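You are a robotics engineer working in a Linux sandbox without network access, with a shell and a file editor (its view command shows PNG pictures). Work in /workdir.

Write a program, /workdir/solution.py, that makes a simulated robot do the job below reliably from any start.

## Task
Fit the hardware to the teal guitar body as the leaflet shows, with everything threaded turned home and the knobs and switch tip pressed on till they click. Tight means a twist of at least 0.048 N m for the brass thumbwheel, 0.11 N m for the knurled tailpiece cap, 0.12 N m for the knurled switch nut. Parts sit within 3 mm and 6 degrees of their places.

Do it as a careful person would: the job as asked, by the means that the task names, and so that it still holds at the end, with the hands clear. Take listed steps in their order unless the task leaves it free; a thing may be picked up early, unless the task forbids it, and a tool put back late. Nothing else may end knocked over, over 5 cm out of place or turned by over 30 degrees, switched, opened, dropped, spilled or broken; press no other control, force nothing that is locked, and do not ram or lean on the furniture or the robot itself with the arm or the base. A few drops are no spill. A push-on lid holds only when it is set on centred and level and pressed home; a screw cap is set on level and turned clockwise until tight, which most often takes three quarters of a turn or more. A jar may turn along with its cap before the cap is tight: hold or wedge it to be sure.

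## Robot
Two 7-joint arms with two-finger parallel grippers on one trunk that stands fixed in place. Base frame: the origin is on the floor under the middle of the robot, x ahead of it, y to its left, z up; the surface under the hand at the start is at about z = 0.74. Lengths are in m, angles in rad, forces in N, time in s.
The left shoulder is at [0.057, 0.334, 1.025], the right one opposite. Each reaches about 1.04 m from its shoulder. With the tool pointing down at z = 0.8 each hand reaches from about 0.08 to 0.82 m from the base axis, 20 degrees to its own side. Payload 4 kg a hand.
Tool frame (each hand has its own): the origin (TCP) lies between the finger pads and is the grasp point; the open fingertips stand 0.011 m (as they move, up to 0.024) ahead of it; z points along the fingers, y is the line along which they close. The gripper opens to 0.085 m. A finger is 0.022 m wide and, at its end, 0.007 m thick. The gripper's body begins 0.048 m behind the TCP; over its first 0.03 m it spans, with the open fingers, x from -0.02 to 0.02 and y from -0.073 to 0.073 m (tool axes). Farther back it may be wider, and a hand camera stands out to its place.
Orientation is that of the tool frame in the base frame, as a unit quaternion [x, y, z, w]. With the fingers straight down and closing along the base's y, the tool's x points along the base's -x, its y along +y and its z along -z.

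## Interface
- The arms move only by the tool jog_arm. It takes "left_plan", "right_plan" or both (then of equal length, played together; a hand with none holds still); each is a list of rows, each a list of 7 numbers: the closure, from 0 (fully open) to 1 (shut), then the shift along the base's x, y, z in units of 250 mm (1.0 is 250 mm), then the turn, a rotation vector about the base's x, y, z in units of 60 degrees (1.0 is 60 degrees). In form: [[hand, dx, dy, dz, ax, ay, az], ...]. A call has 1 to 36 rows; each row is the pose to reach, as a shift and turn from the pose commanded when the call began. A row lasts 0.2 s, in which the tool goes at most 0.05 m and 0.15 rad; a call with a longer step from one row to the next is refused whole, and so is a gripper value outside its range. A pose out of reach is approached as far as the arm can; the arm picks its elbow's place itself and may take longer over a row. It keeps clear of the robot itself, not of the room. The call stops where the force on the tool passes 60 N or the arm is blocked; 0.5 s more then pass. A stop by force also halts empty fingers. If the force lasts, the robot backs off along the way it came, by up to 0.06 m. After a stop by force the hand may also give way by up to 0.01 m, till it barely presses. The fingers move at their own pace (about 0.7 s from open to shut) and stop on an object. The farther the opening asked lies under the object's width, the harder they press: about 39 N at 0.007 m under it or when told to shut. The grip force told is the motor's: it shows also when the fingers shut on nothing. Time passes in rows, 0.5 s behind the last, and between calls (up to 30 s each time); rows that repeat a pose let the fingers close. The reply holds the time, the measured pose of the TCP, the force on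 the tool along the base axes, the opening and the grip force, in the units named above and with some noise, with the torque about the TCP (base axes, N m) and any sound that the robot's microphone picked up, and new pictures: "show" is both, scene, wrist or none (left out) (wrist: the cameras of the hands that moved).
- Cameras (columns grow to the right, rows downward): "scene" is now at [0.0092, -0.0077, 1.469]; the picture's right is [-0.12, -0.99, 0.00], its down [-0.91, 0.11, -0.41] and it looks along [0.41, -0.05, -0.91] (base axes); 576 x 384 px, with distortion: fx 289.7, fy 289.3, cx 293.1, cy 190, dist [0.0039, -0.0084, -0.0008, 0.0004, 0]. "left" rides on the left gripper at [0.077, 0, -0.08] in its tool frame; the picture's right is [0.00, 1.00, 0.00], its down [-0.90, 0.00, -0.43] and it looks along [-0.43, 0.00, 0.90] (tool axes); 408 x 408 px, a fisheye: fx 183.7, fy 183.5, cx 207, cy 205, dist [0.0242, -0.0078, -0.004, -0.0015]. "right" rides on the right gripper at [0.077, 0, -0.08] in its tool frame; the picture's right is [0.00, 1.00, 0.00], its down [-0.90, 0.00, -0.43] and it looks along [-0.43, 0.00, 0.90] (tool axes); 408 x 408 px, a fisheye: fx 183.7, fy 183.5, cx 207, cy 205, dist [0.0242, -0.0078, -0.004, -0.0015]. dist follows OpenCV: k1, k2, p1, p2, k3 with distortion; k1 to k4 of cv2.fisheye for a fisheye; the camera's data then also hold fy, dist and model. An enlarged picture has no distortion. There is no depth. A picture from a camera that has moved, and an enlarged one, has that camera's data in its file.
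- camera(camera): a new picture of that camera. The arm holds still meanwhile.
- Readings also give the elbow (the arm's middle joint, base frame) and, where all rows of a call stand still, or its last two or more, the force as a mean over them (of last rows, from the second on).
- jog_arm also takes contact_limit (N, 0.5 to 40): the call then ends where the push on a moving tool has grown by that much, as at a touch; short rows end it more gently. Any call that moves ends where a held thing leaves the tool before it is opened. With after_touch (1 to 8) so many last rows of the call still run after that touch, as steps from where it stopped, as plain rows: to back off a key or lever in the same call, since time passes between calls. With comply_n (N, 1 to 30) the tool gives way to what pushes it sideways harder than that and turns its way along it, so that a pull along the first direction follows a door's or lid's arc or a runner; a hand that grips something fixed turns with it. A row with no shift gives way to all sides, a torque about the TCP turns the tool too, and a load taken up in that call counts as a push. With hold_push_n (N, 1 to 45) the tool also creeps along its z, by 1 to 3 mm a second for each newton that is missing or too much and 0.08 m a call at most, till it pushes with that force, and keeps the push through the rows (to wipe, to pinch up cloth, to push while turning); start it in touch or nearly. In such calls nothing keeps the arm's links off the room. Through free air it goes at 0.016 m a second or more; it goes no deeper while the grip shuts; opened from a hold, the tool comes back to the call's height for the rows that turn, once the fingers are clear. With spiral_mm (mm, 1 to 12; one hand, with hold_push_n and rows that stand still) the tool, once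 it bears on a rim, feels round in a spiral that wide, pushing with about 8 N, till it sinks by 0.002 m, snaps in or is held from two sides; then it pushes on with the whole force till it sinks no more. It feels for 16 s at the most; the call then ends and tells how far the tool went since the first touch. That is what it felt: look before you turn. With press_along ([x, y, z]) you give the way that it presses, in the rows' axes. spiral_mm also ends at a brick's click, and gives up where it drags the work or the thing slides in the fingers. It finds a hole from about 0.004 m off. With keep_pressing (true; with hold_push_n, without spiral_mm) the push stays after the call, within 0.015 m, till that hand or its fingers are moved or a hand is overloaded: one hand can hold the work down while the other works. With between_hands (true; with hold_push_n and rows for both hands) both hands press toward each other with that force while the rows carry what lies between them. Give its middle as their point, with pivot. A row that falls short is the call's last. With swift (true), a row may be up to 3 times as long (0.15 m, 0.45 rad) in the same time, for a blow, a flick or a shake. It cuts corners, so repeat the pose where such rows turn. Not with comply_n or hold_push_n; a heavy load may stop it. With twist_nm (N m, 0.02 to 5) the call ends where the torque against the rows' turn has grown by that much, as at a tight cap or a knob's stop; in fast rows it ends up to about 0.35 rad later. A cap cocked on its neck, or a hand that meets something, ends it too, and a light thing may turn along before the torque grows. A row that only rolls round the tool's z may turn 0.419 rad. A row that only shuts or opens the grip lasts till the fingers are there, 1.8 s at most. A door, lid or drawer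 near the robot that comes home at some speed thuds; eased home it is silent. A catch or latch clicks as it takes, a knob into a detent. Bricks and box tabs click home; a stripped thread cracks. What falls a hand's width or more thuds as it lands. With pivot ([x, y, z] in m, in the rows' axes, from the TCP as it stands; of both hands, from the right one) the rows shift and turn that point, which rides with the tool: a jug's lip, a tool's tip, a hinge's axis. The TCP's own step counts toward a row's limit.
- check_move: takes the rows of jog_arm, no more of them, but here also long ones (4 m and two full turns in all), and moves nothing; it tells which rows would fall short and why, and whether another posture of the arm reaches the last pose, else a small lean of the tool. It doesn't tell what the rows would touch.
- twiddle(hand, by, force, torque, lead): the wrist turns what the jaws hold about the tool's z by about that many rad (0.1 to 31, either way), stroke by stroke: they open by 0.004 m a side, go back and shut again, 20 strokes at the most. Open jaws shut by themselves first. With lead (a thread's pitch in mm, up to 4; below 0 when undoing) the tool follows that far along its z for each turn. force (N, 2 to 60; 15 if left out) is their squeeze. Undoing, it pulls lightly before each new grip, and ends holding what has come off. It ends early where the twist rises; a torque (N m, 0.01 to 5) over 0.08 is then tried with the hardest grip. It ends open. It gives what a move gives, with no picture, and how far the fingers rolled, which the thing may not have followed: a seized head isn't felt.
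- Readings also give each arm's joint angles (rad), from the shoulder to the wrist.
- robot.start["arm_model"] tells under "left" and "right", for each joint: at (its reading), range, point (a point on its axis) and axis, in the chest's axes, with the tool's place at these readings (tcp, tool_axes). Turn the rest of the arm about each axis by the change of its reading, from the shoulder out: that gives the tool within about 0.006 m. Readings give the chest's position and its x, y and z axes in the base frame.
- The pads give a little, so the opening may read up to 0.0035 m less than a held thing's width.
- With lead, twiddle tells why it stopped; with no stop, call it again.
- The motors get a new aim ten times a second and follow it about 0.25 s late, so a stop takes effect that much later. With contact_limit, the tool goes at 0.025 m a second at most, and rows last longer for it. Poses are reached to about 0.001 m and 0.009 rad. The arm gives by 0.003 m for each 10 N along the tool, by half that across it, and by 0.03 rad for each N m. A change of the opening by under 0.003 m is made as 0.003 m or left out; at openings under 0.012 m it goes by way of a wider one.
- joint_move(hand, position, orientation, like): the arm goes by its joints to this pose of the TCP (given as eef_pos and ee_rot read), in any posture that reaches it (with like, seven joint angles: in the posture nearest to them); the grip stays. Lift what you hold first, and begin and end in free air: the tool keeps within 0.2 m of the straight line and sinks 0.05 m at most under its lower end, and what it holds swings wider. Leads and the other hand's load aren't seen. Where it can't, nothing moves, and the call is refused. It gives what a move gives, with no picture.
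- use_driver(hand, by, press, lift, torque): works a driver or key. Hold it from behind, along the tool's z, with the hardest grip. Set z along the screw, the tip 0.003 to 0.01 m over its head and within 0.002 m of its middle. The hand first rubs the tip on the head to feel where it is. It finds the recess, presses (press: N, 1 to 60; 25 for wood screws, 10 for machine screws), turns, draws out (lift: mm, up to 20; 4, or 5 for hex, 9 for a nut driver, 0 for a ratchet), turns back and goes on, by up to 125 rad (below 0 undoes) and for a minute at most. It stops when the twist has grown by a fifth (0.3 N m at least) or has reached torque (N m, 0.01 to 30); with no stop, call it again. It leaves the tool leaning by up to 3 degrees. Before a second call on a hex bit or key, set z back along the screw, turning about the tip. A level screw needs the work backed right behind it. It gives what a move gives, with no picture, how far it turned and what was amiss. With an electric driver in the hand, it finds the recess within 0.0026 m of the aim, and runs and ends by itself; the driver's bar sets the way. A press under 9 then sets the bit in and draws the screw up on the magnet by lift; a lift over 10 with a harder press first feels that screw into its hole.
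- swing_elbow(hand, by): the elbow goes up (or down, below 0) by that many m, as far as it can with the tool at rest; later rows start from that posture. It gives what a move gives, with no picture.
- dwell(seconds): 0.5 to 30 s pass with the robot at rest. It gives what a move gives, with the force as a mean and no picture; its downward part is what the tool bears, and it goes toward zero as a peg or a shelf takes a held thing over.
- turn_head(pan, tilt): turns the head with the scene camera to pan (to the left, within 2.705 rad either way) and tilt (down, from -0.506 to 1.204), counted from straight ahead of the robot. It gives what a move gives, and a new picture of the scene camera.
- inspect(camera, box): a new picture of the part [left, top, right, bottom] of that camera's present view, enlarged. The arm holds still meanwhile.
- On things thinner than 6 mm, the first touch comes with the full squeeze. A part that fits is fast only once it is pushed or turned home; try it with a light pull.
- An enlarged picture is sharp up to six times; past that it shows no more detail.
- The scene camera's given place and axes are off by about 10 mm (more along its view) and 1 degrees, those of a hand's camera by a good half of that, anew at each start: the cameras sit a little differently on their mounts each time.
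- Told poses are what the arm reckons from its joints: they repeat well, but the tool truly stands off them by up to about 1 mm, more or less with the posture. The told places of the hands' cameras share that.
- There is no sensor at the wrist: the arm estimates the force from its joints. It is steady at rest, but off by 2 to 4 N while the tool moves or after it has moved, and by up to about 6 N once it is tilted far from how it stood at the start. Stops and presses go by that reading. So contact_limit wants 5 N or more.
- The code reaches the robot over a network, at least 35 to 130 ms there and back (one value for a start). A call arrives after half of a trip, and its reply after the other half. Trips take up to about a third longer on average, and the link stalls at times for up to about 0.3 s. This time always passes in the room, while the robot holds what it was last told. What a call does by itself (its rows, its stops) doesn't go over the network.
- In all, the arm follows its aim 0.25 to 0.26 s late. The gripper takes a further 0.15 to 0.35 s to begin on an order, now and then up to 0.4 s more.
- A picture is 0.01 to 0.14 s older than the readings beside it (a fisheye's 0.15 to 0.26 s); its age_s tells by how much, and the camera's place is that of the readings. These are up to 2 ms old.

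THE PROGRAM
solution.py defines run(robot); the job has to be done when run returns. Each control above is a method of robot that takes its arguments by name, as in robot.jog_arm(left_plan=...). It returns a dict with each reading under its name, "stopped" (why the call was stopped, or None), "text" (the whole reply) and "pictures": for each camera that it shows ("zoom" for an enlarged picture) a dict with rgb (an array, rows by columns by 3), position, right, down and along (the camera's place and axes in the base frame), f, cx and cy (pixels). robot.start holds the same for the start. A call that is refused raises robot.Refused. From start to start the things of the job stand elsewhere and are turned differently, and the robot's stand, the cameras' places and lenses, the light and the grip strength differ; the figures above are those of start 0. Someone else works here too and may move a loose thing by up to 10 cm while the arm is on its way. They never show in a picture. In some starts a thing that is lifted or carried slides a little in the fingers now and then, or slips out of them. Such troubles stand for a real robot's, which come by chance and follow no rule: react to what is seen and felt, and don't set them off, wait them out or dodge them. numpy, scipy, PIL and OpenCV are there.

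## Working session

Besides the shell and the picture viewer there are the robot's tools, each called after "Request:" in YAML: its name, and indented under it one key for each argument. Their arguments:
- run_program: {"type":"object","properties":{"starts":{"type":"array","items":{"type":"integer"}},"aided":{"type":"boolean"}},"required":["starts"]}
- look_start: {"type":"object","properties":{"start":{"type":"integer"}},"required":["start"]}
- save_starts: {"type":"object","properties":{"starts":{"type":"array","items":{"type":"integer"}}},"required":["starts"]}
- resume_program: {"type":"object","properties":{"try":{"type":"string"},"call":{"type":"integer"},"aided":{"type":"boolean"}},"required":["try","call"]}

Start 0 reads:
time: 0.0
left_eef_pos: [0.4634, 0.2841, 1.0719]
left_ee_rot: [-0.001, 1.0, 0.0, 0.0]
left_ft_force: [0.0, 0.0, 0.0]
left_torque: [0.0, 0.0, 0.0]
left_width: 0.0852
left_grasp_force: 0.1
left_joint angles: [-0.66, 0.45, -1.183, 1.485, 0.417, 1.484, 2.616]
left_elbow: [0.1949, 0.4461, 1.4061]
right_eef_pos: [0.5143, -0.1753, 0.999]
right_ee_rot: [0.0, 1.0, 0.0, 0.0]
right_ft_force: [0.0, 0.0, 0.0]
right_torque: [0.0, 0.0, 0.0]
right_width: 0.0852
right_grasp_force: 0.1
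right_joint angles: [-0.162, 0.576, -0.829, 1.417, 0.426, 1.333, 2.456]
right_elbow: [0.2808, -0.374, 1.3798]
chest position: [-0.0001, 0.0002, 1.0249]
chest axes: [[1.0, 0.0, 0.0], [0.0, 1.0, 0.0], [0.0, 0.0, 1.0]]
head pan, tilt: [-0.117, 1.15]
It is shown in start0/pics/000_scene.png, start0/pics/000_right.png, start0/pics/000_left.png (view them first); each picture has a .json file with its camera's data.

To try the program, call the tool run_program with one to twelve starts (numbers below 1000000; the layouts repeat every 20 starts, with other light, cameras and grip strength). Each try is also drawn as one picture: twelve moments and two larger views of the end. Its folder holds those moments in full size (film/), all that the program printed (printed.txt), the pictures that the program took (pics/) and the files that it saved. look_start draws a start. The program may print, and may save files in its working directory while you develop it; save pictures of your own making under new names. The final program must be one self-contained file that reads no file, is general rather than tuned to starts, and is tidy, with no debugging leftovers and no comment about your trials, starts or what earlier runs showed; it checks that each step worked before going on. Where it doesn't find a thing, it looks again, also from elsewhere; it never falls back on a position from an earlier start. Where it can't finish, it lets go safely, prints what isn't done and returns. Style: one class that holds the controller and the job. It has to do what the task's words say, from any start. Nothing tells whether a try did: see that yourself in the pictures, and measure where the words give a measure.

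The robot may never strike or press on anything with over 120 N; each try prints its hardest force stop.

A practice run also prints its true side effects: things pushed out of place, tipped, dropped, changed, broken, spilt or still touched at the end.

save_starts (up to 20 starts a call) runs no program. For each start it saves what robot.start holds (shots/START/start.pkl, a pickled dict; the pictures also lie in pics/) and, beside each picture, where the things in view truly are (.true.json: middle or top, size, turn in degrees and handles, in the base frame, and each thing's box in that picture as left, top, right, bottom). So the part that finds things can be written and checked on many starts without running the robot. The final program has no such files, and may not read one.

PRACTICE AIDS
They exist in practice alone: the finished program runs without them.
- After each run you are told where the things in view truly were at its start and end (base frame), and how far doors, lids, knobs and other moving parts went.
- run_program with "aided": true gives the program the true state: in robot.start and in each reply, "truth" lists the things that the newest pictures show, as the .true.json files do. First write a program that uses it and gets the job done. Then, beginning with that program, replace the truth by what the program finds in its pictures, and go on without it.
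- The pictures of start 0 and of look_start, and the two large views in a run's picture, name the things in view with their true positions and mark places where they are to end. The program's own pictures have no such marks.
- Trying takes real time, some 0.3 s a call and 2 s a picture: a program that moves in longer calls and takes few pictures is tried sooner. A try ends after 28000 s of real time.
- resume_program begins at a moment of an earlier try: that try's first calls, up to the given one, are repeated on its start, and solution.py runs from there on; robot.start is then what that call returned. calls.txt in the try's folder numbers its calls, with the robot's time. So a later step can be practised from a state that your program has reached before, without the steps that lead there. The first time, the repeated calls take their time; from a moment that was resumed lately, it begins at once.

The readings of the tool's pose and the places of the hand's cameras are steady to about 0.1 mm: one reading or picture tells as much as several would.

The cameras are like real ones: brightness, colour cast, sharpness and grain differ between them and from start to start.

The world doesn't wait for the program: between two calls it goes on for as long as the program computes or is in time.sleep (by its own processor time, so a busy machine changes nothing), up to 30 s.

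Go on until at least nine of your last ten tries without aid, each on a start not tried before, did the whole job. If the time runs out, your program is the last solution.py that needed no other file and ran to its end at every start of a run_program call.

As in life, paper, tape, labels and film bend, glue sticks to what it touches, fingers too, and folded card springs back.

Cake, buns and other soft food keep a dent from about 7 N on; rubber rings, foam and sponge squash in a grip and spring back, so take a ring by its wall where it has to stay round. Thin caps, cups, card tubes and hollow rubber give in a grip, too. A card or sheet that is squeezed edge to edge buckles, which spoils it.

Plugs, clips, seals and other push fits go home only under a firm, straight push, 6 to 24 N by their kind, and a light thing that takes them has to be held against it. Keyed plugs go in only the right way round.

```bash
cd /workdir; ls -laR . | head -60; nproc; free -g; python3 -c "import numpy, scipy, cv2, PIL; print(numpy.__version__, scipy.__version__, cv2.__version__, PIL.__version__)"; python3 --version
```

```text
.:
total 16
drwxr-xr-x  4 agent agent 4096 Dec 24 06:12 .
drwxr-xr-x 22 root  root  4096 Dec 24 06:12 ..
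drwxr-xr-x  2 agent agent 4096 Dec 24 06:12 pics
drwxr-xr-x  3 agent agent 4096 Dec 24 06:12 start0

./pics:
total 8
drwxr-xr-x 2 agent agent 4096 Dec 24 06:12 .
drwxr-xr-x 4 agent agent 4096 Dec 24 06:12 ..

./start0:
total 12
drwxr-xr-x 3 agent agent 4096 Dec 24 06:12 .
drwxr-xr-x 4 agent agent 4096 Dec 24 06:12 ..
drwxr-xr-x 2 agent agent 4096 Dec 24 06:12 pics

./start0/pics:
total 816
drwxr-xr-x 2 agent agent   4096 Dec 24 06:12 .
drwxr-xr-x 3 agent agent   4096 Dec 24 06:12 ..
-rw-r--r-- 1 agent agent    273 Jan  1  1970 000_left.json
-rw-r--r-- 1 agent agent 230979 Jan  1  1970 000_left.png
-rw-r--r-- 1 agent agent    270 Jan  1  1970 000_right.json
-rw-r--r-- 1 agent agent 241709 Jan  1  1970 000_right.png
-rw-r--r-- 1 agent agent    277 Jan  1  1970 000_scene.json
-rw-r--r-- 1 agent agent 334436 Jan  1  1970 000_scene.png
2
               total        used        free      shared  buff/cache   available
Mem:               3           0           3           0           0           3
Swap:              0           0           0
2.3.5 1.16.1 4.12.0 12.3.0
Python 3.13.15
```

View /workdir/start0/pics/000_scene.png

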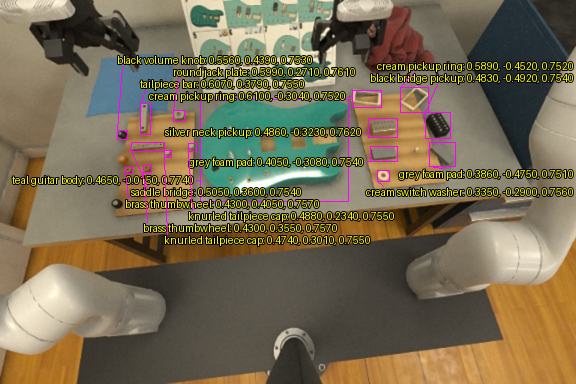

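View /workdir/start0/pics/000_right.png

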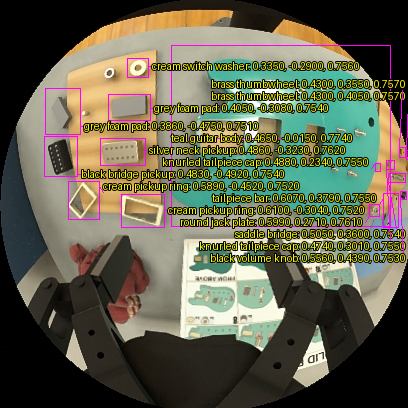

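View /workdir/start0/pics/000_left.png

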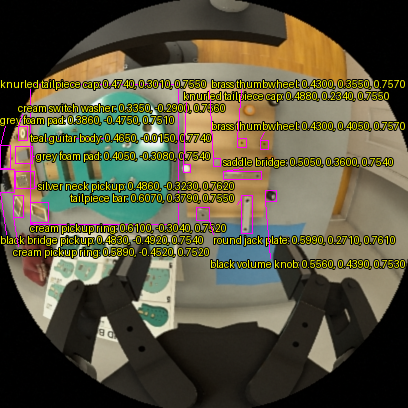

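Request:
save_starts:
  starts: [0,1,2,3,4,5,6,7,8,9,10,11,12,13,14,15,16,17,18,19]

```text
shots/0: start.pkl, pics/000_scene.true.json, pics/000_right.true.json, pics/000_left.true.json
shots/1: start.pkl, pics/000_scene.true.json, pics/000_right.true.json, pics/000_left.true.json
shots/2: start.pkl, pics/000_scene.true.json, pics/000_right.true.json, pics/000_left.true.json
shots/3: start.pkl, pics/000_scene.true.json, pics/000_right.true.json, pics/000_left.true.json
shots/4: start.pkl, pics/000_scene.true.json, pics/000_right.true.json, pics/000_left.true.json
shots/5: start.pkl, pics/000_scene.true.json, pics/000_right.true.json, pics/000_left.true.json
shots/6: start.pkl, pics/000_scene.true.json, pics/000_right.true.json, pics/000_left.true.json
shots/7: start.pkl, pics/000_scene.true.json, pics/000_right.true.json, pics/000_left.true.json
shots/8: start.pkl, pics/000_scene.true.json, pics/000_right.true.json, pics/000_left.true.json
shots/9: start.pkl, pics/000_scene.true.json, pics/000_right.true.json, pics/000_left.true.json
shots/10: start.pkl, pics/000_scene.true.json, pics/000_right.true.json, pics/000_left.true.json
shots/11: start.pkl, pics/000_scene.true.json, pics/000_right.true.json, pics/000_left.true.json
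shots/12: start.pkl, pics/000_scene.true.json, pics/000_right.true.json, pics/000_left.true.json
shots/13: start.pkl, pics/000_scene.true.json, pics/000_right.true.json, pics/000_left.true.json
shots/14: start.pkl, pics/000_scene.true.json, pics/000_right.true.json, pics/000_left.true.json
shots/15: start.pkl, pics/000_scene.true.json, pics/000_right.true.json, pics/000_left.true.json
shots/16: start.pkl, pics/000_scene.true.json, pics/000_right.true.json, pics/000_left.true.json
shots/17: start.pkl, pics/000_scene.true.json, pics/000_right.true.json, pics/000_left.true.json
shots/18: start.pkl, pics/000_scene.true.json, pics/000_right.true.json, pics/000_left.true.json
shots/19: start.pkl, pics/000_scene.true.json, pics/000_right.true.json, pics/000_left.true.json
```

```bash
cd /workdir; cat start0/pics/*.json; ls -R shots | head -30; cat shots/0/pics/*scene*.true.json
```

```text
{"position": [0.3864, 0.2847, 1.1517], "right": [-0.0024, 1.0, -0.0008], "down": [0.9023, 0.0025, 0.4311], "along": [0.4311, 0.0003, -0.9023], "f": 183.7, "cx": 207.0, "cy": 205.0, "fy": 183.5, "dist": [0.0242, -0.0078, -0.004, -0.0015], "model": "fisheye", "age_s": 0.169}{"position": [0.4367, -0.175, 1.0788], "right": [-0.0012, 1.0, -0.0], "down": [0.9027, 0.0011, 0.4302], "along": [0.4303, 0.0005, -0.9027], "f": 183.7, "cx": 207.0, "cy": 205.0, "fy": 183.5, "dist": [0.0242, -0.0078, -0.004, -0.0015], "model": "fisheye", "age_s": 0.247}{"position": [0.0092, -0.0077, 1.469], "right": [-0.1164, -0.9932, 0.0], "down": [-0.9068, 0.1063, -0.4079], "along": [0.4052, -0.0475, -0.913], "f": 289.7, "cx": 293.1, "cy": 190.0, "fy": 289.3, "dist": [0.0039, -0.0084, -0.0008, 0.0004, 0], "model": "radial", "age_s": 0.033}shots:
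0
1
10
11
12
13
14
15
16
17
18
19
2
3
4
5
6
7
8
9

shots/0:
pics
start.pkl

shots/0/pics:
000_left.json
000_left.png
000_left.true.json
{"time_s": 0.0, "things": [{"name": "teal guitar body", "centre": [0.465, -0.015, 0.774], "size": [0.436, 0.315, 0.069], "yaw": -90.0, "tilt": 0, "foot_top_z": [0.74, 0.809], "box": [200, 99, 348, 201]}, {"name": "grey foam pad", "centre": [0.405, -0.308, 0.754], "size": [0.034, 0.066, 0.012], "yaw": 0.0, "tilt": 0, "foot_top_z": [0.748, 0.76], "box": [370, 146, 397, 161]}, {"name": "silver neck pickup", "centre": [0.486, -0.323, 0.762], "size": [0.038, 0.07, 0.028], "yaw": 0.0, "tilt": 0, "foot_top_z": [0.748, 0.776], "box": [368, 118, 397, 137]}, {"name": "cream pickup ring", "centre": [0.61, -0.304, 0.752], "size": [0.047, 0.088, 0.009], "yaw": 163.0, "tilt": 0, "foot_top_z": [0.748, 0.757], "box": [352, 90, 381, 107]}, {"name": "grey foam pad", "centre": [0.386, -0.475, 0.751], "size": [0.034, 0.066, 0.012], "yaw": 126.0, "tilt": 10, "foot_top_z": [0.74, 0.763], "box": [429, 142, 455, 166]}, {"name": "black bridge pickup", "centre": [0.483, -0.492, 0.754], "size": [0.038, 0.07, 0.028], "yaw": 99.0, "tilt": 0, "foot_top_z": [0.74, 0.768], "box": [425, 112, 450, 138]}, {"name": "cream pickup ring", "centre": [0.589, -0.452, 0.752], "size": [0.047, 0.088, 0.009], "yaw": -140.0, "tilt": 0, "foot_top_z": [0.748, 0.757], "box": [400, 87, 428, 112]}, {"name": "saddle bridge", "centre": [0.505, 0.36, 0.754], "size": [0.014, 0.088, 0.012], "yaw": 0.0, "tilt": 0, "foot_top_z": [0.748, 0.76], "box": [131, 142, 164, 151]}, {"name": "tailpiece bar", "centre": [0.607, 0.379, 0.755], "size": [0.018, 0.102, 0.014], "yaw": 92.0, "tilt": 0, "foot_top_z": [0.748, 0.762], "box": [140, 103, 150, 134]}, {"name": "round jack plate", "centre": [0.599, 0.271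, 0.761], "size": [0.032, 0.032, 0.026], "yaw": 66.0, "tilt": 0, "foot_top_z": [0.748, 0.773], "box": [173, 110, 184, 121]}, {"name": "cream switch washer", "centre": [0.335, -0.29, 0.756], "size": [0.03, 0.029, 0.002], "yaw": 180.0, "tilt": 0, "foot_top_z": [0.755, 0.757], "box": [377, 170, 389, 181]}, {"name": "brass thumbwheel", "centre": [0.43, 0.405, 0.757], "size": [0.018, 0.017, 0.005], "yaw": 180.0, "tilt": 0, "foot_top_z": [0.755, 0.76], "box": [125, 167, 132, 173]}, {"name": "knurled tailpiece cap", "centre": [0.488, 0.234, 0.755], "size": [0.016, 0.015, 0.014], "yaw": -131.0, "tilt": 0, "foot_top_z": [0.748, 0.762], "box": [188, 143, 196, 151]}, {"name": "brass thumbwheel", "centre": [0.43, 0.355, 0.757], "size": [0.018, 0.017, 0.005], "yaw": 180.0, "tilt": 0, "foot_top_z": [0.755, 0.76], "box": [143, 165, 151, 172]}, {"name": "knurled tailpiece cap", "centre": [0.474, 0.301, 0.755], "size": [0.016, 0.015, 0.014], "yaw": -26.0, "tilt": 0, "foot_top_z": [0.748, 0.762], "box": [164, 150, 171, 157]}, {"name": "black volume knob", "centre": [0.556, 0.439, 0.753], "size": [0.024, 0.022, 0.017], "yaw": -9.0, "tilt": 26, "foot_top_z": [0.739, 0.766], "box": [117, 130, 127, 139]}]}
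```

```bash
cd /workdir; python3 - <<'E'
import pickle, json, numpy as np
s=pickle.load(open('shots/0/start.pkl','rb'))
def show(d,ind=0):
    for k,v in d.items():
        if isinstance(v,dict):
            print(' '*ind+str(k)); show(v,ind+2)
        elif isinstance(v,np.ndarray) and v.size>20: print(' '*ind,k,v.shape,v.dtype)
        else: print(' '*ind,k,repr(v)[:1500])
show(s)
for i in range(20):
    print('---',i)
    seen={}
    for c in ('scene','left','right'):
        for t in json.load(open(f'shots/{i}/pics/000_{c}.true.json'))['things']:
            seen[(t['name'],tuple(t['centre']))]=t
    if i<4:
      for t in seen.values(): print(t['name'],t['centre'],t['size'],t['yaw'],t['tilt'],t['foot_top_z'], {k:v for k,v in t.items() if k not in ('name','centre','size','yaw','tilt','foot_top_z','box')})
    else: print(len(seen))
E
```

```text
 stopped None
 text 'time: 0.0\nleft_eef_pos: [0.4634, 0.2841, 1.0719]\nleft_ee_rot: [-0.001, 1.0, 0.0, 0.0]\nleft_ft_force: [0.0, 0.0, 0.0]\nleft_torque: [0.0, 0.0, 0.0]\nleft_width: 0.0852\nleft_grasp_force: 0.1\nleft_joint angles: [-0.66, 0.45, -1.183, 1.485, 0.417, 1.484, 2.616]\nleft_elbow: [0.1949, 0.4461, 1.4061]\nright_eef_pos: [0.5143, -0.1753, 0.999]\nright_ee_rot: [0.0, 1.0, 0.0, 0.0]\nright_ft_force: [0.0, 0.0, 0.0]\nright_torque: [0.0, 0.0, 0.0]\nright_width: 0.0852\nright_grasp_force: 0.1\nright_joint angles: [-0.162, 0.576, -0.829, 1.417, 0.426, 1.333, 2.456]\nright_elbow: [0.2808, -0.374, 1.3798]\nchest position: [-0.0001, 0.0002, 1.0249]\nchest axes: [[1.0, 0.0, 0.0], [0.0, 1.0, 0.0], [0.0, 0.0, 1.0]]\nhead pan, tilt: [-0.117, 1.15]'
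 time 0.0
 left_eef_pos [0.4634, 0.2841, 1.0719]
 left_ee_rot [-0.001, 1.0, 0.0, 0.0]
 left_ft_force [0.0, 0.0, 0.0]
 left_torque [0.0, 0.0, 0.0]
 left_width 0.0852
 left_grasp_force 0.1
 left_joint angles [-0.66, 0.45, -1.183, 1.485, 0.417, 1.484, 2.616]
 left_elbow [0.1949, 0.4461, 1.4061]
 right_eef_pos [0.5143, -0.1753, 0.999]
 right_ee_rot [0.0, 1.0, 0.0, 0.0]
 right_ft_force [0.0, 0.0, 0.0]
 right_torque [0.0, 0.0, 0.0]
 right_width 0.0852
 right_grasp_force 0.1
 right_joint angles [-0.162, 0.576, -0.829, 1.417, 0.426, 1.333, 2.456]
 right_elbow [0.2808, -0.374, 1.3798]
 chest position [-0.0001, 0.0002, 1.0249]
 chest axes [[1.0, 0.0, 0.0], [0.0, 1.0, 0.0], [0.0, 0.0, 1.0]]
 head pan, tilt [-0.117, 1.15]
pictures
  scene
     position array([ 0.0092, -0.0077,  1.469 ])
     right array([-0.1164, -0.9932,  0.    ])
     down array([-0.9068,  0.1063, -0.4079])
     along array([ 0.4052, -0.0475, -0.913 ])
     f 289.7
     cx 293.1
     cy 190.0
     fy 289.3
     dist array([ 0.0039, -0.0084, -0.0008,  0.0004,  0.    ])
     model 'radial'
     age_s 0.033
     rgb (384, 576, 3) uint8
  right
     position array([ 0.4367, -0.175 ,  1.0788])
     right array([-0.0012,  1.    , -0.    ])
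     down array([0.9027, 0.0011, 0.4302])
     along array([ 4.303e-01,  5.000e-04, -9.027e-01])
     f 183.7
     cx 207.0
     cy 205.0
     fy 183.5
     dist array([ 0.0242, -0.0078, -0.004 , -0.0015])
     model 'fisheye'
     age_s 0.247
     rgb (408, 408, 3) uint8
  left
     position array([0.3864, 0.2847, 1.1517])
     right array([-2.4e-03,  1.0e+00, -8.0e-04])
     down array([0.9023, 0.0025, 0.4311])
     along array([ 4.311e-01,  3.000e-04, -9.023e-01])
     f 183.7
     cx 207.0
     cy 205.0
     fy 183.5
     dist array([ 0.0242, -0.0078, -0.004 , -0.0015])
     model 'fisheye'
     age_s 0.169
     rgb (408, 408, 3) uint8
arm_model
  left
     at [-0.66061, 0.45029, -1.18403, 1.48528, 0.41626, 1.48318, 2.61695]
     range [[-3.05433, 3.05433], [-2.19911, 2.19911], [-3.05433, 3.05433], [0.03491, 2.53073], [-3.05433, 3.05433], [-2.04204, 2.04204], [-3.05433, 3.05433]]
     point [[0.06, 0.33, -0.1284], [0.0567, 0.3342, 0.0], [0.1251, 0.3955, 0.1894], [0.1947, 0.4465, 0.3814], [0.3718, 0.3375, 0.3659], [0.4631, 0.2846, 0.3567], [0.4631, 0.2843, 0.1893]]
     axis [[0.0, 0.0, -1.0], [-0.6135, 0.7897, 0.0], [0.3437, 0.267, 0.9003], [0.4269, 0.8095, -0.4031], [0.8627, -0.4982, -0.0867], [0.5001, 0.866, -0.0003], [0.0006, -0.0007, -1.0]]
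     slides [False, False, False, False, False, False, False]
     tcp [0.4632, 0.2842, 0.0472]
     tool_axes [[-1.0, -0.001, -0.0006], [-0.001, 1.0, -0.0007], [0.0006, -0.0007, -1.0]]
  right
     at [-0.16179, 0.57648, -0.82816, 1.41721, 0.42586, 1.33291, 2.45638]
     range [[-3.05433, 3.05433], [-2.19911, 2.19911], [-3.05433, 3.05433], [0.03491, 2.53073], [-3.05433, 3.05433], [-2.04204, 2.04204], [-3.05433, 3.05433]]
     point [[0.06, -0.33, -0.1284], [0.0591, -0.3353, 0.0], [0.1713, -0.3601, 0.1764], [0.2813, -0.3736, 0.3553], [0.4349, -0.2406, 0.3087], [0.5145, -0.1753, 0.2837], [0.5144, -0.1752, 0.1162]]
     axis [[0.0, 0.0, 1.0], [0.161, 0.987, 0.0], [-0.538, 0.0878, -0.8384], [-0.5007, 0.7668, 0.4016], [-0.7525, -0.6149, 0.236], [-0.6327, 0.7744, 0.0001], [0.0003, 0.0001, 1.0]]
     slides [False, False, False, False, False, False, False]
     tcp [0.5143, -0.1752, -0.0258]
     tool_axes [[-1.0, 0.0002, 0.0003], [0.0002, 1.0, -0.0001], [-0.0003, -0.0001, -1.0]]
--- 0
teal guitar body [0.465, -0.015, 0.774] [0.436, 0.315, 0.069] -90.0 0 [0.74, 0.809] {}
grey foam pad [0.405, -0.308, 0.754] [0.034, 0.066, 0.012] 0.0 0 [0.748, 0.76] {}
silver neck pickup [0.486, -0.323, 0.762] [0.038, 0.07, 0.028] 0.0 0 [0.748, 0.776] {}
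cream pickup ring [0.61, -0.304, 0.752] [0.047, 0.088, 0.009] 163.0 0 [0.748, 0.757] {}
grey foam pad [0.386, -0.475, 0.751] [0.034, 0.066, 0.012] 126.0 10 [0.74, 0.763] {}
black bridge pickup [0.483, -0.492, 0.754] [0.038, 0.07, 0.028] 99.0 0 [0.74, 0.768] {}
cream pickup ring [0.589, -0.452, 0.752] [0.047, 0.088, 0.009] -140.0 0 [0.748, 0.757] {}
saddle bridge [0.505, 0.36, 0.754] [0.014, 0.088, 0.012] 0.0 0 [0.748, 0.76] {}
tailpiece bar [0.607, 0.379, 0.755] [0.018, 0.102, 0.014] 92.0 0 [0.748, 0.762] {}
round jack plate [0.599, 0.271, 0.761] [0.032, 0.032, 0.026] 66.0 0 [0.748, 0.773] {}
cream switch washer [0.335, -0.29, 0.756] [0.03, 0.029, 0.002] 180.0 0 [0.755, 0.757] {}
brass thumbwheel [0.43, 0.405, 0.757] [0.018, 0.017, 0.005] 180.0 0 [0.755, 0.76] {}
knurled tailpiece cap [0.488, 0.234, 0.755] [0.016, 0.015, 0.014] -131.0 0 [0.748, 0.762] {}
brass thumbwheel [0.43, 0.355, 0.757] [0.018, 0.017, 0.005] 180.0 0 [0.755, 0.76] {}
knurled tailpiece cap [0.474, 0.301, 0.755] [0.016, 0.015, 0.014] -26.0 0 [0.748, 0.762] {}
black volume knob [0.556, 0.439, 0.753] [0.024, 0.022, 0.017] -9.0 26 [0.739, 0.766] {}
--- 1
teal guitar body [0.465, 0.142, 0.774] [0.436, 0.315, 0.069] -89.0 0 [0.74, 0.809] {}
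grey foam pad [0.405, -0.158, 0.754] [0.034, 0.066, 0.012] 0.0 0 [0.748, 0.76] {}
silver neck pickup [0.49, -0.158, 0.762] [0.038, 0.07, 0.028] 0.0 0 [0.748, 0.776] {}
cream pickup ring [0.578, -0.155, 0.752] [0.047, 0.088, 0.009] 0.0 0 [0.748, 0.757] {}
grey foam pad [0.343, -0.309, 0.754] [0.034, 0.066, 0.012] 110.0 0 [0.748, 0.76] {}
black bridge pickup [0.49, -0.262, 0.762] [0.038, 0.07, 0.028] 0.0 0 [0.748, 0.776] {}
cream pickup ring [0.577, -0.279, 0.752] [0.047, 0.088, 0.009] 35.0 0 [0.748, 0.757] {}
saddle bridge [0.505, 0.51, 0.754] [0.014, 0.088, 0.012] 0.0 0 [0.748, 0.76] {}
tailpiece bar [0.607, 0.487, 0.755] [0.018, 0.102, 0.014] 177.0 0 [0.748, 0.762] {}
round jack plate [0.683, 0.432, 0.753] [0.032, 0.032, 0.026] 134.0 0 [0.74, 0.765] {}
cream switch washer [0.335, -0.14, 0.756] [0.03, 0.029, 0.002] -180.0 0 [0.755, 0.757] {}
brass thumbwheel [0.43, 0.555, 0.757] [0.018, 0.017, 0.005] 180.0 0 [0.755, 0.76] {}
knurled tailpiece cap [0.405, 0.447, 0.755] [0.016, 0.015, 0.014] -144.0 0 [0.748, 0.762] {}
brass thumbwheel [0.43, 0.505, 0.757] [0.018, 0.017, 0.005] -180.0 0 [0.755, 0.76] {}
knurled tailpiece cap [0.48, 0.438, 0.755] [0.016, 0.015, 0.014] 177.0 0 [0.748, 0.762] {}
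black volume knob [0.396, 0.577, 0.756] [0.024, 0.022, 0.017] -2.0 0 [0.748, 0.765] {}
--- 2
teal guitar body [0.515, -0.015, 0.774] [0.436, 0.315, 0.069] -90.0 0 [0.74, 0.809] {}
grey foam pad [0.456, -0.309, 0.754] [0.034, 0.066, 0.012] 2.0 0 [0.748, 0.76] {}
silver neck pickup [0.541, -0.271, 0.762] [0.038, 0.07, 0.028] 87.0 0 [0.748, 0.776] {}
cream pickup ring [0.659, -0.312, 0.752] [0.047, 0.088, 0.009] 170.0 0 [0.748, 0.757] {}
grey foam pad [0.427, -0.407, 0.754] [0.034, 0.066, 0.012] 166.0 0 [0.748, 0.76] {}
black bridge pickup [0.58, -0.502, 0.754] [0.038, 0.07, 0.028] 13.0 0 [0.74, 0.768] {}
cream pickup ring [0.682, -0.459, 0.75] [0.047, 0.088, 0.009] -87.0 8 [0.74, 0.76] {}
saddle bridge [0.551, 0.359, 0.754] [0.014, 0.088, 0.012] -3.0 0 [0.748, 0.76] {}
tailpiece bar [0.637, 0.409, 0.755] [0.018, 0.102, 0.014] -30.0 0 [0.748, 0.762] {}
round jack plate [0.617, 0.254, 0.761] [0.032, 0.032, 0.026] 65.0 0 [0.748, 0.773] {}
cream switch washer [0.386, -0.294, 0.756] [0.03, 0.029, 0.002] -178.0 0 [0.755, 0.757] {}
brass thumbwheel [0.479, 0.408, 0.757] [0.018, 0.017, 0.005] 177.0 0 [0.755, 0.76] {}
knurled tailpiece cap [0.499, 0.306, 0.755] [0.016, 0.015, 0.014] 132.0 0 [0.748, 0.762] {}
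brass thumbwheel [0.476, 0.358, 0.757] [0.018, 0.017, 0.005] 177.0 0 [0.755, 0.76] {}
knurled tailpiece cap [0.494, 0.225, 0.748] [0.016, 0.015, 0.014] 176.0 90 [0.738, 0.758] {}
black volume knob [0.428, 0.428, 0.756] [0.024, 0.022, 0.017] -43.0 0 [0.748, 0.765] {}
--- 3
teal guitar body [0.504, 0.088, 0.774] [0.436, 0.315, 0.069] -90.0 0 [0.74, 0.809] {}
grey foam pad [0.455, -0.208, 0.754] [0.034, 0.066, 0.012] 0.0 0 [0.748, 0.76] {}
silver neck pickup [0.515, -0.191, 0.762] [0.038, 0.07, 0.028] 166.0 0 [0.748, 0.776] {}
cream pickup ring [0.608, -0.227, 0.752] [0.047, 0.088, 0.009] -5.0 0 [0.748, 0.757] {}
grey foam pad [0.422, -0.352, 0.754] [0.034, 0.066, 0.012] -70.0 0 [0.748, 0.76] {}
black bridge pickup [0.54, -0.411, 0.754] [0.038, 0.07, 0.028] 178.0 0 [0.74, 0.768] {}
cream pickup ring [0.649, -0.367, 0.749] [0.047, 0.088, 0.009] 104.0 10 [0.74, 0.758] {}
saddle bridge [0.564, 0.487, 0.754] [0.014, 0.088, 0.012] -170.0 0 [0.748, 0.76] {}
tailpiece bar [0.653, 0.422, 0.755] [0.018, 0.102, 0.014] 154.0 0 [0.748, 0.762] {}
round jack plate [0.59, 0.365, 0.761] [0.032, 0.032, 0.026] 180.0 0 [0.748, 0.773] {}
cream switch washer [0.385, -0.19, 0.756] [0.03, 0.029, 0.002] 180.0 0 [0.755, 0.757] {}
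brass thumbwheel [0.48, 0.505, 0.757] [0.018, 0.017, 0.005] 180.0 0 [0.755, 0.76] {}
knurled tailpiece cap [0.455, 0.392, 0.755] [0.016, 0.015, 0.014] -14.0 0 [0.748, 0.762] {}
brass thumbwheel [0.48, 0.455, 0.757] [0.018, 0.017, 0.005] 180.0 0 [0.755, 0.76] {}
knurled tailpiece cap [0.54, 0.375, 0.755] [0.016, 0.015, 0.014] 166.0 0 [0.748, 0.762] {}
black volume knob [0.409, 0.538, 0.753] [0.024, 0.022, 0.017] 38.0 31 [0.738, 0.769] {}
--- 4
16
--- 5
16
--- 6
16
--- 7
16
--- 8
16
--- 9
16
--- 10
16
--- 11
16
--- 12
16
--- 13
16
--- 14
16
--- 15
16
--- 16
16
--- 17
16
--- 18
16
--- 19
16
```

```bash
cd /workdir; python3 - <<'E'
import pickle, numpy as np, cv2
ims=[]
for i in range(20):
    s=pickle.load(open(f'shots/{i}/start.pkl','rb'))
    ims.append(s['pictures']['scene']['rgb'][:,:,::-1])
for k in range(2):
    rows=[np.hstack(ims[k*10+r*3:k*10+r*3+3]) for r in range(3)]
    cv2.imwrite(f'pics/m{k}.png',np.vstack(rows))
E
```

```text
(no output)
```

View /workdir/pics/m0.png

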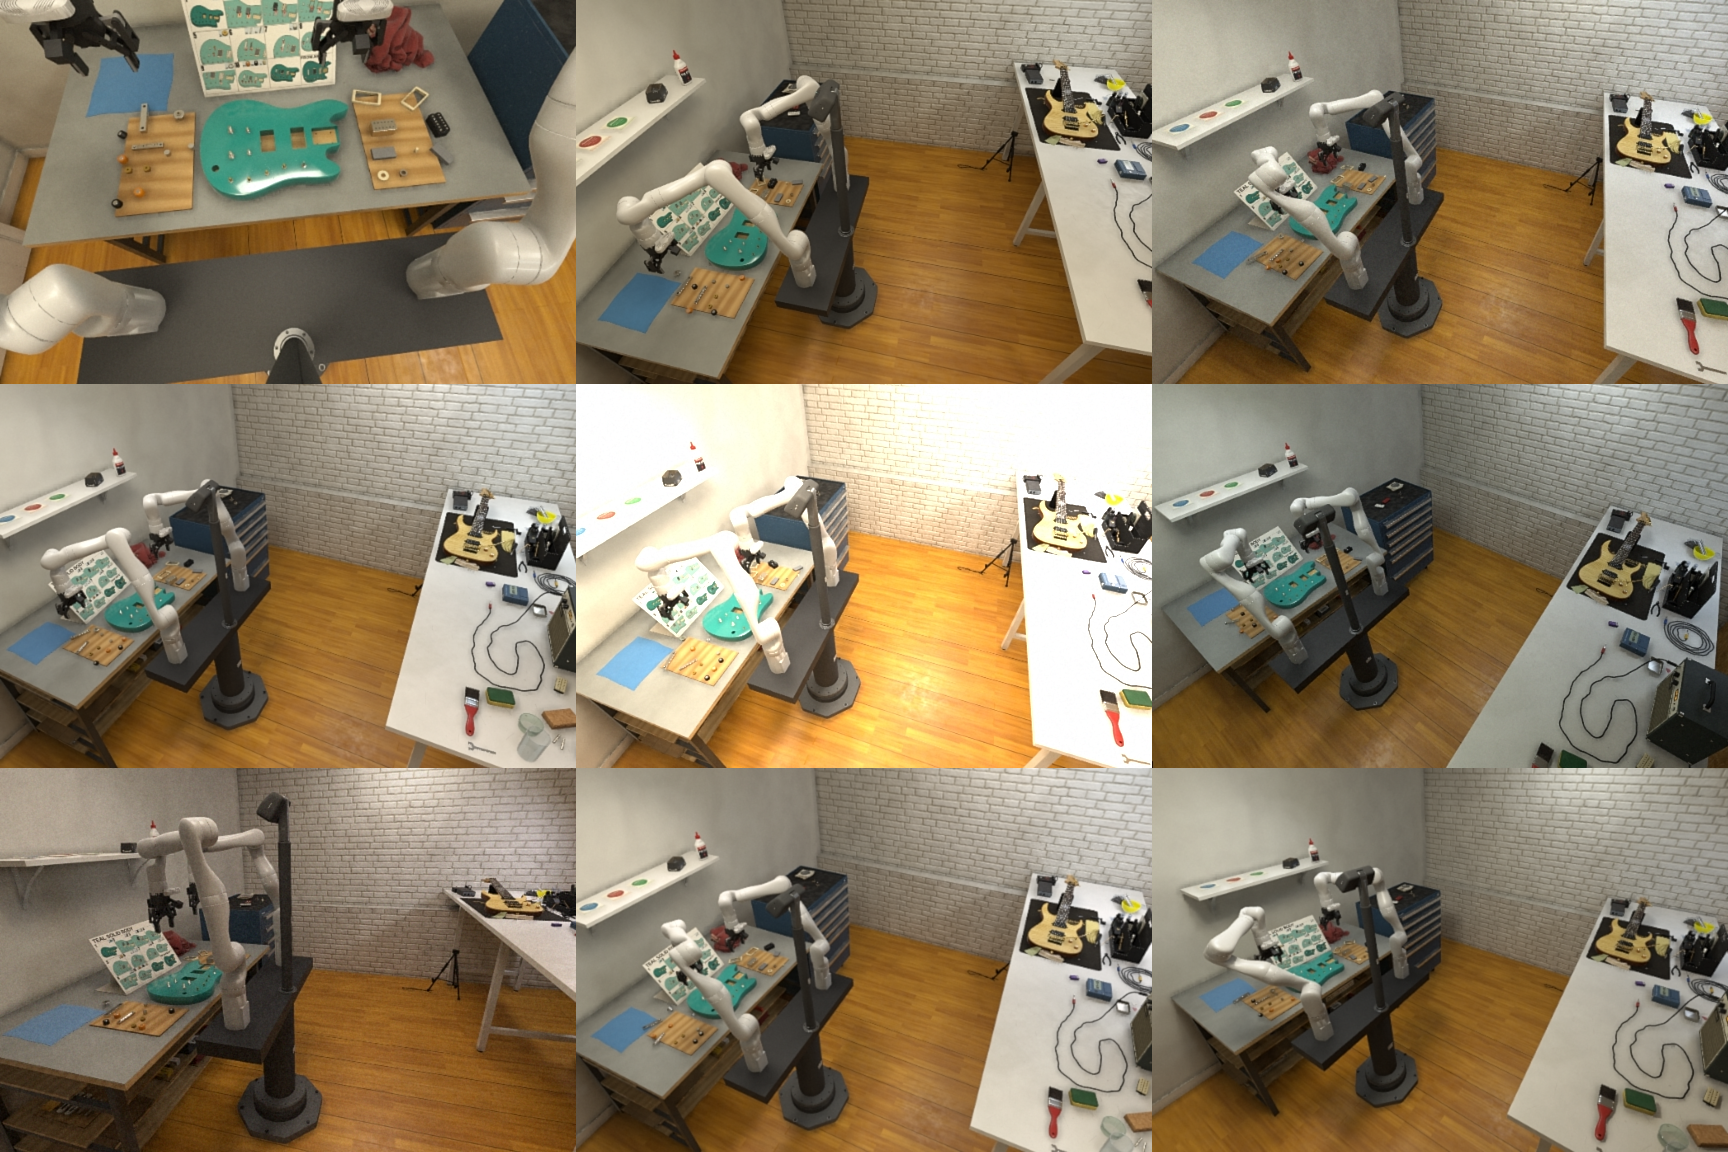

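```bash
cd /workdir; python3 - <<'E'
import pickle, numpy as np, cv2
np.set_printoptions(precision=3,suppress=True,linewidth=200)
for i in range(20):
    s=pickle.load(open(f'shots/{i}/start.pkl','rb'))
    print(i,[k for k in s.keys() if k not in ('text',)] if i<2 else '', s.get('head pan, tilt'), s['chest position'], s['left_eef_pos'], s['right_eef_pos'], s['left_ee_rot'])
    for c,p in s['pictures'].items():
        print('   ',c,p['position'],p['along'],p['f'],p['cx'],p['cy'],p.get('model'),p.get('dist'),p['rgb'].shape)
E
```

```text
0 ['stopped', 'time', 'left_eef_pos', 'left_ee_rot', 'left_ft_force', 'left_torque', 'left_width', 'left_grasp_force', 'left_joint angles', 'left_elbow', 'right_eef_pos', 'right_ee_rot', 'right_ft_force', 'right_torque', 'right_width', 'right_grasp_force', 'right_joint angles', 'right_elbow', 'chest position', 'chest axes', 'head pan, tilt', 'pictures', 'arm_model'] [-0.117, 1.15] [-0.0001, 0.0002, 1.0249] [0.4634, 0.2841, 1.0719] [0.5143, -0.1753, 0.999] [-0.001, 1.0, 0.0, 0.0]
    scene [ 0.009 -0.008  1.469] [ 0.405 -0.048 -0.913] 289.7 293.1 190.0 radial [ 0.004 -0.008 -0.001  0.     0.   ] (384, 576, 3)
    right [ 0.437 -0.175  1.079] [ 0.43   0.001 -0.903] 183.7 207.0 205.0 fisheye [ 0.024 -0.008 -0.004 -0.002] (408, 408, 3)
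    left [0.386 0.285 1.152] [ 0.431  0.    -0.902] 183.7 207.0 205.0 fisheye [ 0.024 -0.008 -0.004 -0.002] (408, 408, 3)
1 ['stopped', 'time', 'left_eef_pos', 'left_ee_rot', 'left_ft_force', 'left_torque', 'left_width', 'left_grasp_force', 'left_joint angles', 'left_elbow', 'right_eef_pos', 'right_ee_rot', 'right_ft_force', 'right_torque', 'right_width', 'right_grasp_force', 'right_joint angles', 'right_elbow', 'chest position', 'chest axes', 'pictures', 'arm_model'] None [0.0001, -0.0001, 1.025] [0.5442, 0.5148, 1.0151] [0.3722, -0.054, 1.0383] [-0.001, 1.0, 0.0, 0.002]
    scene [-0.436  1.092  2.138] [ 0.151 -0.707 -0.691] 327.1 293.1 190.0 radial [ 0.004 -0.008 -0.001  0.     0.   ] (384, 576, 3)
    right [ 0.295 -0.053  1.118] [ 0.431  0.    -0.902] 183.7 207.0 205.0 fisheye [ 0.024 -0.008 -0.004 -0.002] (408, 408, 3)
    left [0.468 0.515 1.095] [ 0.434 -0.    -0.901] 183.7 207.0 205.0 fisheye [ 0.024 -0.008 -0.004 -0.002] (408, 408, 3)
2  None [0.0, 0.0, 1.0248] [0.4982, 0.2165, 1.0048] [0.5175, -0.1661, 1.0422] [0.001, 1.0, 0.0, 0.0]
    scene [-0.666  0.965  2.057] [ 0.279 -0.725 -0.63 ] 303.1 293.1 190.0 radial [ 0.004 -0.008 -0.001  0.     0.   ] (384, 576, 3)
    right [ 0.44  -0.166  1.122] [ 0.43   0.    -0.903] 183.7 207.0 205.0 fisheye [ 0.024 -0.008 -0.004 -0.002] (408, 408, 3)
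    left [0.421 0.217 1.085] [ 0.429 -0.    -0.903] 183.7 207.0 205.0 fisheye [ 0.024 -0.008 -0.004 -0.002] (408, 408, 3)
3  None [-0.0001, 0.0001, 1.0247] [0.5157, 0.4656, 1.0084] [0.3736, -0.0437, 1.0934] [0.0, 1.0, 0.0, 0.0]
    scene [-1.044  1.29   2.215] [ 0.336 -0.74  -0.582] 370.2 293.1 190.0 radial [ 0.004 -0.008 -0.001  0.     0.   ] (384, 576, 3)
    right [ 0.296 -0.043  1.174] [ 0.431 -0.002 -0.903] 183.7 207.0 205.0 fisheye [ 0.024 -0.008 -0.004 -0.002] (408, 408, 3)
    left [0.439 0.467 1.088] [ 0.432 -0.001 -0.902] 183.7 207.0 205.0 fisheye [ 0.024 -0.008 -0.004 -0.002] (408, 408, 3)
4  None [-0.0001, -0.0001, 1.025] [0.5052, 0.3711, 1.0401] [0.3748, -0.0344, 1.0212] [0.001, 1.0, 0.0, 0.001]
    scene [-0.632  1.012  2.126] [ 0.235 -0.706 -0.668] 312.5 293.1 190.0 radial [ 0.004 -0.008 -0.001  0.     0.   ] (384, 576, 3)
    right [ 0.298 -0.035  1.101] [ 0.431 -0.001 -0.902] 183.7 207.0 205.0 fisheye [ 0.024 -0.008 -0.004 -0.002] (408, 408, 3)
    left [0.428 0.371 1.12 ] [ 0.432 -0.002 -0.902] 183.7 207.0 205.0 fisheye [ 0.024 -0.008 -0.004 -0.002] (408, 408, 3)
5  None [0.0, -0.0002, 1.0249] [0.5076, 0.1938, 1.0204] [0.4338, -0.1524, 1.0606] [0.0, 1.0, 0.0, 0.0]
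    scene [-1.174  0.602  2.273] [ 0.433 -0.594 -0.678] 296.1 293.1 190.0 radial [ 0.004 -0.008 -0.001  0.     0.   ] (384, 576, 3)
    right [ 0.358 -0.152  1.141] [ 0.431 -0.    -0.902] 183.7 207.0 205.0 fisheye [ 0.024 -0.008 -0.004 -0.002] (408, 408, 3)
    left [0.431 0.193 1.1  ] [ 0.431 -0.001 -0.902] 183.7 207.0 205.0 fisheye [ 0.024 -0.008 -0.004 -0.002] (408, 408, 3)
6  None [-0.0001, -0.0, 1.0249] [0.412, 0.2042, 1.0798] [0.4421, -0.1279, 1.079] [0.0, 1.0, 0.0, 0.0]
    scene [-0.437  1.296  1.413] [ 0.226 -0.912 -0.343] 311.4 293.1 190.0 radial [ 0.004 -0.008 -0.001  0.     0.   ] (384, 576, 3)
    right [ 0.365 -0.128  1.159] [ 0.432 -0.001 -0.902] 183.7 207.0 205.0 fisheye [ 0.024 -0.008 -0.004 -0.002] (408, 408, 3)
    left [0.336 0.204 1.16 ] [ 0.431 -0.001 -0.902] 183.7 207.0 205.0 fisheye [ 0.024 -0.008 -0.004 -0.002] (408, 408, 3)
7  None [0.0, -0.0, 1.0249] [0.5077, 0.1942, 1.0451] [0.5192, -0.1585, 1.0154] [0.0, 1.0, 0.0, 0.0]
    scene [-0.932  1.15   2.329] [ 0.328 -0.717 -0.616] 369.8 293.1 190.0 radial [ 0.004 -0.008 -0.001  0.     0.   ] (384, 576, 3)
    right [ 0.443 -0.158  1.095] [ 0.431  0.004 -0.902] 183.7 207.0 205.0 fisheye [ 0.024 -0.008 -0.004 -0.002] (408, 408, 3)
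    left [0.431 0.194 1.125] [ 0.431  0.001 -0.902] 183.7 207.0 205.0 fisheye [ 0.024 -0.008 -0.004 -0.002] (408, 408, 3)
8  None [0.0001, 0.0001, 1.0246] [0.4615, 0.2861, 1.035] [0.4398, -0.1323, 1.1016] [0.001, 1.0, 0.0, 0.001]
    scene [-1.09   0.898  1.97 ] [ 0.457 -0.701 -0.548] 293.1 293.1 190.0 radial [ 0.004 -0.008 -0.001  0.     0.   ] (384, 576, 3)
    right [ 0.363 -0.133  1.181] [ 0.429  0.002 -0.903] 183.7 207.0 205.0 fisheye [ 0.024 -0.008 -0.004 -0.002] (408, 408, 3)
    left [0.385 0.286 1.115] [ 0.432 -0.001 -0.902] 183.7 207.0 205.0 fisheye [ 0.024 -0.008 -0.004 -0.002] (408, 408, 3)
9  None [-0.0, 0.0, 1.0249] [0.5251, 0.5538, 1.0283] [0.5353, -0.0918, 1.0232] [0.001, 1.0, 0.001, 0.0]
    scene [-0.651  1.109  2.058] [ 0.27  -0.724 -0.635] 300.8 293.1 190.0 radial [ 0.004 -0.008 -0.001  0.     0.   ] (384, 576, 3)
    right [ 0.458 -0.092  1.103] [ 0.432 -0.001 -0.902] 183.7 207.0 205.0 fisheye [ 0.024 -0.008 -0.004 -0.002] (408, 408, 3)
    left [0.448 0.554 1.108] [ 0.43   0.001 -0.903] 183.7 207.0 205.0 fisheye [ 0.024 -0.008 -0.004 -0.002] (408, 408, 3)
10  None [0.0, 0.0002, 1.0248] [0.464, 0.4216, 1.0322] [0.3742, -0.0393, 1.0322] [0.0, 1.0, 0.0, 0.0]
    scene [-1.032  1.032  1.952] [ 0.391 -0.73  -0.56 ] 303.3 293.1 190.0 radial [ 0.004 -0.008 -0.001  0.     0.   ] (384, 576, 3)
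    right [ 0.297 -0.04   1.112] [ 0.43  -0.    -0.903] 183.7 207.0 205.0 fisheye [ 0.024 -0.008 -0.004 -0.002] (408, 408, 3)
    left [0.387 0.421 1.112] [ 0.429  0.001 -0.903] 183.7 207.0 205.0 fisheye [ 0.024 -0.008 -0.004 -0.002] (408, 408, 3)
11  None [-0.0, -0.0001, 1.0248] [0.4846, 0.3977, 0.9946] [0.5356, -0.0918, 1.0049] [0.0, 1.0, 0.0, 0.0]
    scene [0.448 1.237 1.429] [-0.119 -0.879 -0.461] 372.7 293.1 190.0 radial [ 0.004 -0.008 -0.001  0.     0.   ] (384, 576, 3)
    right [ 0.458 -0.092  1.085] [ 0.431  0.001 -0.902] 183.7 207.0 205.0 fisheye [ 0.024 -0.008 -0.004 -0.002] (408, 408, 3)
    left [0.407 0.398 1.074] [ 0.431  0.001 -0.902] 183.7 207.0 205.0 fisheye [ 0.024 -0.008 -0.004 -0.002] (408, 408, 3)
12  None [-0.0001, 0.0, 1.0248] [0.4914, 0.2313, 0.9925] [0.4337, -0.1528, 1.097] [0.001, 1.0, -0.001, 0.0]
    scene [-0.994  1.185  1.389] [ 0.485 -0.83  -0.276] 273.5 293.1 190.0 radial [ 0.004 -0.008 -0.001  0.     0.   ] (384, 576, 3)
    right [ 0.357 -0.153  1.177] [ 0.431  0.    -0.902] 183.7 207.0 205.0 fisheye [ 0.024 -0.008 -0.004 -0.002] (408, 408, 3)
    left [0.415 0.231 1.072] [ 0.431 -0.001 -0.902] 183.7 207.0 205.0 fisheye [ 0.024 -0.008 -0.004 -0.002] (408, 408, 3)
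13  None [-0.0001, 0.0, 1.0248] [0.4184, 0.3468, 1.0748] [0.5321, -0.1095, 1.0231] [-0.003, 1.0, 0.001, 0.0]
    scene [-0.384  1.4    1.246] [ 0.253 -0.935 -0.247] 296.3 293.1 190.0 radial [ 0.004 -0.008 -0.001  0.     0.   ] (384, 576, 3)
    right [ 0.455 -0.11   1.103] [ 0.432  0.    -0.902] 183.7 207.0 205.0 fisheye [ 0.024 -0.008 -0.004 -0.002] (408, 408, 3)
    left [0.341 0.346 1.155] [ 0.431  0.003 -0.902] 183.7 207.0 205.0 fisheye [ 0.024 -0.008 -0.004 -0.002] (408, 408, 3)
14  [0.021, 1.004] [-0.0001, -0.0001, 1.0249] [0.484, 0.2471, 0.9974] [0.5191, -0.1607, 1.0033] [0.0, 1.0, 0.0, 0.0]
    scene [0.021 0.002 1.48 ] [ 0.537  0.011 -0.844] 249.0 293.1 190.0 radial [ 0.004 -0.008 -0.001  0.     0.   ] (384, 576, 3)
    right [ 0.442 -0.161  1.083] [ 0.429  0.001 -0.903] 183.7 207.0 205.0 fisheye [ 0.024 -0.008 -0.004 -0.002] (408, 408, 3)
    left [0.406 0.247 1.077] [ 0.429  0.001 -0.903] 183.7 207.0 205.0 fisheye [ 0.024 -0.008 -0.004 -0.002] (408, 408, 3)
15  None [-0.0, 0.0001, 1.0245] [0.494, 0.3857, 1.0656] [0.3769, -0.0116, 0.9964] [0.001, 1.0, 0.0, 0.0]
    scene [-0.919  1.304  2.297] [ 0.295 -0.731 -0.615] 372.3 293.1 190.0 radial [ 0.004 -0.008 -0.001  0.     0.   ] (384, 576, 3)
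    right [ 0.299 -0.012  1.076] [ 0.431 -0.002 -0.902] 183.7 207.0 205.0 fisheye [ 0.024 -0.008 -0.004 -0.002] (408, 408, 3)
    left [0.416 0.386 1.145] [ 0.432 -0.001 -0.902] 183.7 207.0 205.0 fisheye [ 0.024 -0.008 -0.004 -0.002] (408, 408, 3)
16  None [0.0, 0.0, 1.0248] [0.4872, 0.3948, 1.0253] [0.3739, -0.0423, 1.04] [0.0, 1.0, 0.0, 0.001]
    scene [-0.445  1.196  1.933] [ 0.229 -0.77  -0.595] 311.1 293.1 190.0 radial [ 0.004 -0.008 -0.001  0.     0.   ] (384, 576, 3)
    right [ 0.297 -0.042  1.12 ] [ 0.432  0.001 -0.902] 183.7 207.0 205.0 fisheye [ 0.024 -0.008 -0.004 -0.002] (408, 408, 3)
    left [0.41  0.394 1.105] [ 0.432  0.001 -0.902] 183.7 207.0 205.0 fisheye [ 0.024 -0.008 -0.004 -0.002] (408, 408, 3)
17  None [0.0001, 0.0001, 1.0247] [0.4691, 0.2738, 1.0534] [0.4357, -0.1474, 1.0552] [0.0, 1.0, 0.0, 0.0]
    scene [0.14  1.169 1.629] [-0.005 -0.849 -0.529] 350.5 293.1 190.0 radial [ 0.004 -0.008 -0.001  0.     0.   ] (384, 576, 3)
    right [ 0.359 -0.148  1.135] [ 0.431 -0.    -0.903] 183.7 207.0 205.0 fisheye [ 0.024 -0.008 -0.004 -0.002] (408, 408, 3)
    left [0.392 0.274 1.133] [ 0.43  -0.001 -0.903] 183.7 207.0 205.0 fisheye [ 0.024 -0.008 -0.004 -0.002] (408, 408, 3)
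18  None [0.0001, -0.0001, 1.0249] [0.4881, 0.2386, 1.064] [0.4993, -0.2144, 1.0541] [0.001, 1.0, 0.0, 0.0]
    scene [-0.837  1.262  1.285] [ 0.42  -0.876 -0.234] 294.0 293.1 190.0 radial [ 0.004 -0.008 -0.001  0.     0.   ] (384, 576, 3)
    right [ 0.423 -0.214  1.134] [ 0.428 -0.    -0.904] 183.7 207.0 205.0 fisheye [ 0.024 -0.008 -0.004 -0.002] (408, 408, 3)
    left [0.411 0.238 1.143] [ 0.429 -0.001 -0.903] 183.7 207.0 205.0 fisheye [ 0.024 -0.008 -0.004 -0.002] (408, 408, 3)
19  None [0.0001, -0.0, 1.0247] [0.4508, 0.3029, 1.0311] [0.4492, -0.0986, 1.0718] [0.0, 1.0, -0.001, 0.0]
    scene [-0.508  0.839  2.265] [ 0.151 -0.654 -0.741] 332.1 293.1 190.0 radial [ 0.004 -0.008 -0.001  0.     0.   ] (384, 576, 3)
    right [ 0.372 -0.099  1.152] [ 0.43  -0.    -0.903] 183.7 207.0 205.0 fisheye [ 0.024 -0.008 -0.004 -0.002] (408, 408, 3)
    left [0.374 0.303 1.111] [ 0.43  -0.002 -0.903] 183.7 207.0 205.0 fisheye [ 0.024 -0.008 -0.004 -0.002] (408, 408, 3)
```

Request:
look_start:
  start: 1

```text
time: 0.0
left_eef_pos: [0.5442, 0.5148, 1.0151]
left_ee_rot: [-0.001, 1.0, 0.0, 0.002]
left_ft_force: [0.0, 0.0, 0.0]
left_torque: [0.0, 0.0, 0.0]
left_width: 0.0851
left_grasp_force: 0.0
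left_joint angles: [0.049, 0.586, 0.754, 1.276, -0.394, 1.422, -2.468]
left_elbow: [0.2968, 0.326, 1.3731]
right_eef_pos: [0.3722, -0.054, 1.0383]
right_ee_rot: [0.0, 1.0, 0.0, 0.0]
right_ft_force: [0.0, 0.0, 0.0]
right_torque: [0.0, 0.0, 0.0]
right_width: 0.0851
right_grasp_force: 0.0
right_joint angles: [0.578, 0.283, -0.192, 1.559, 0.054, 1.307, 2.367]
right_elbow: [0.16, -0.271, 1.4293]
chest position: [0.0001, -0.0001, 1.025]
chest axes: [[1.0, 0.0, 0.0], [0.0, 1.0, 0.0], [0.0, 0.0, 1.0]]
pictures: runs/002_start1/pics/000_scene.png, runs/002_start1/pics/000_right.png, runs/002_start1/pics/000_left.png
```

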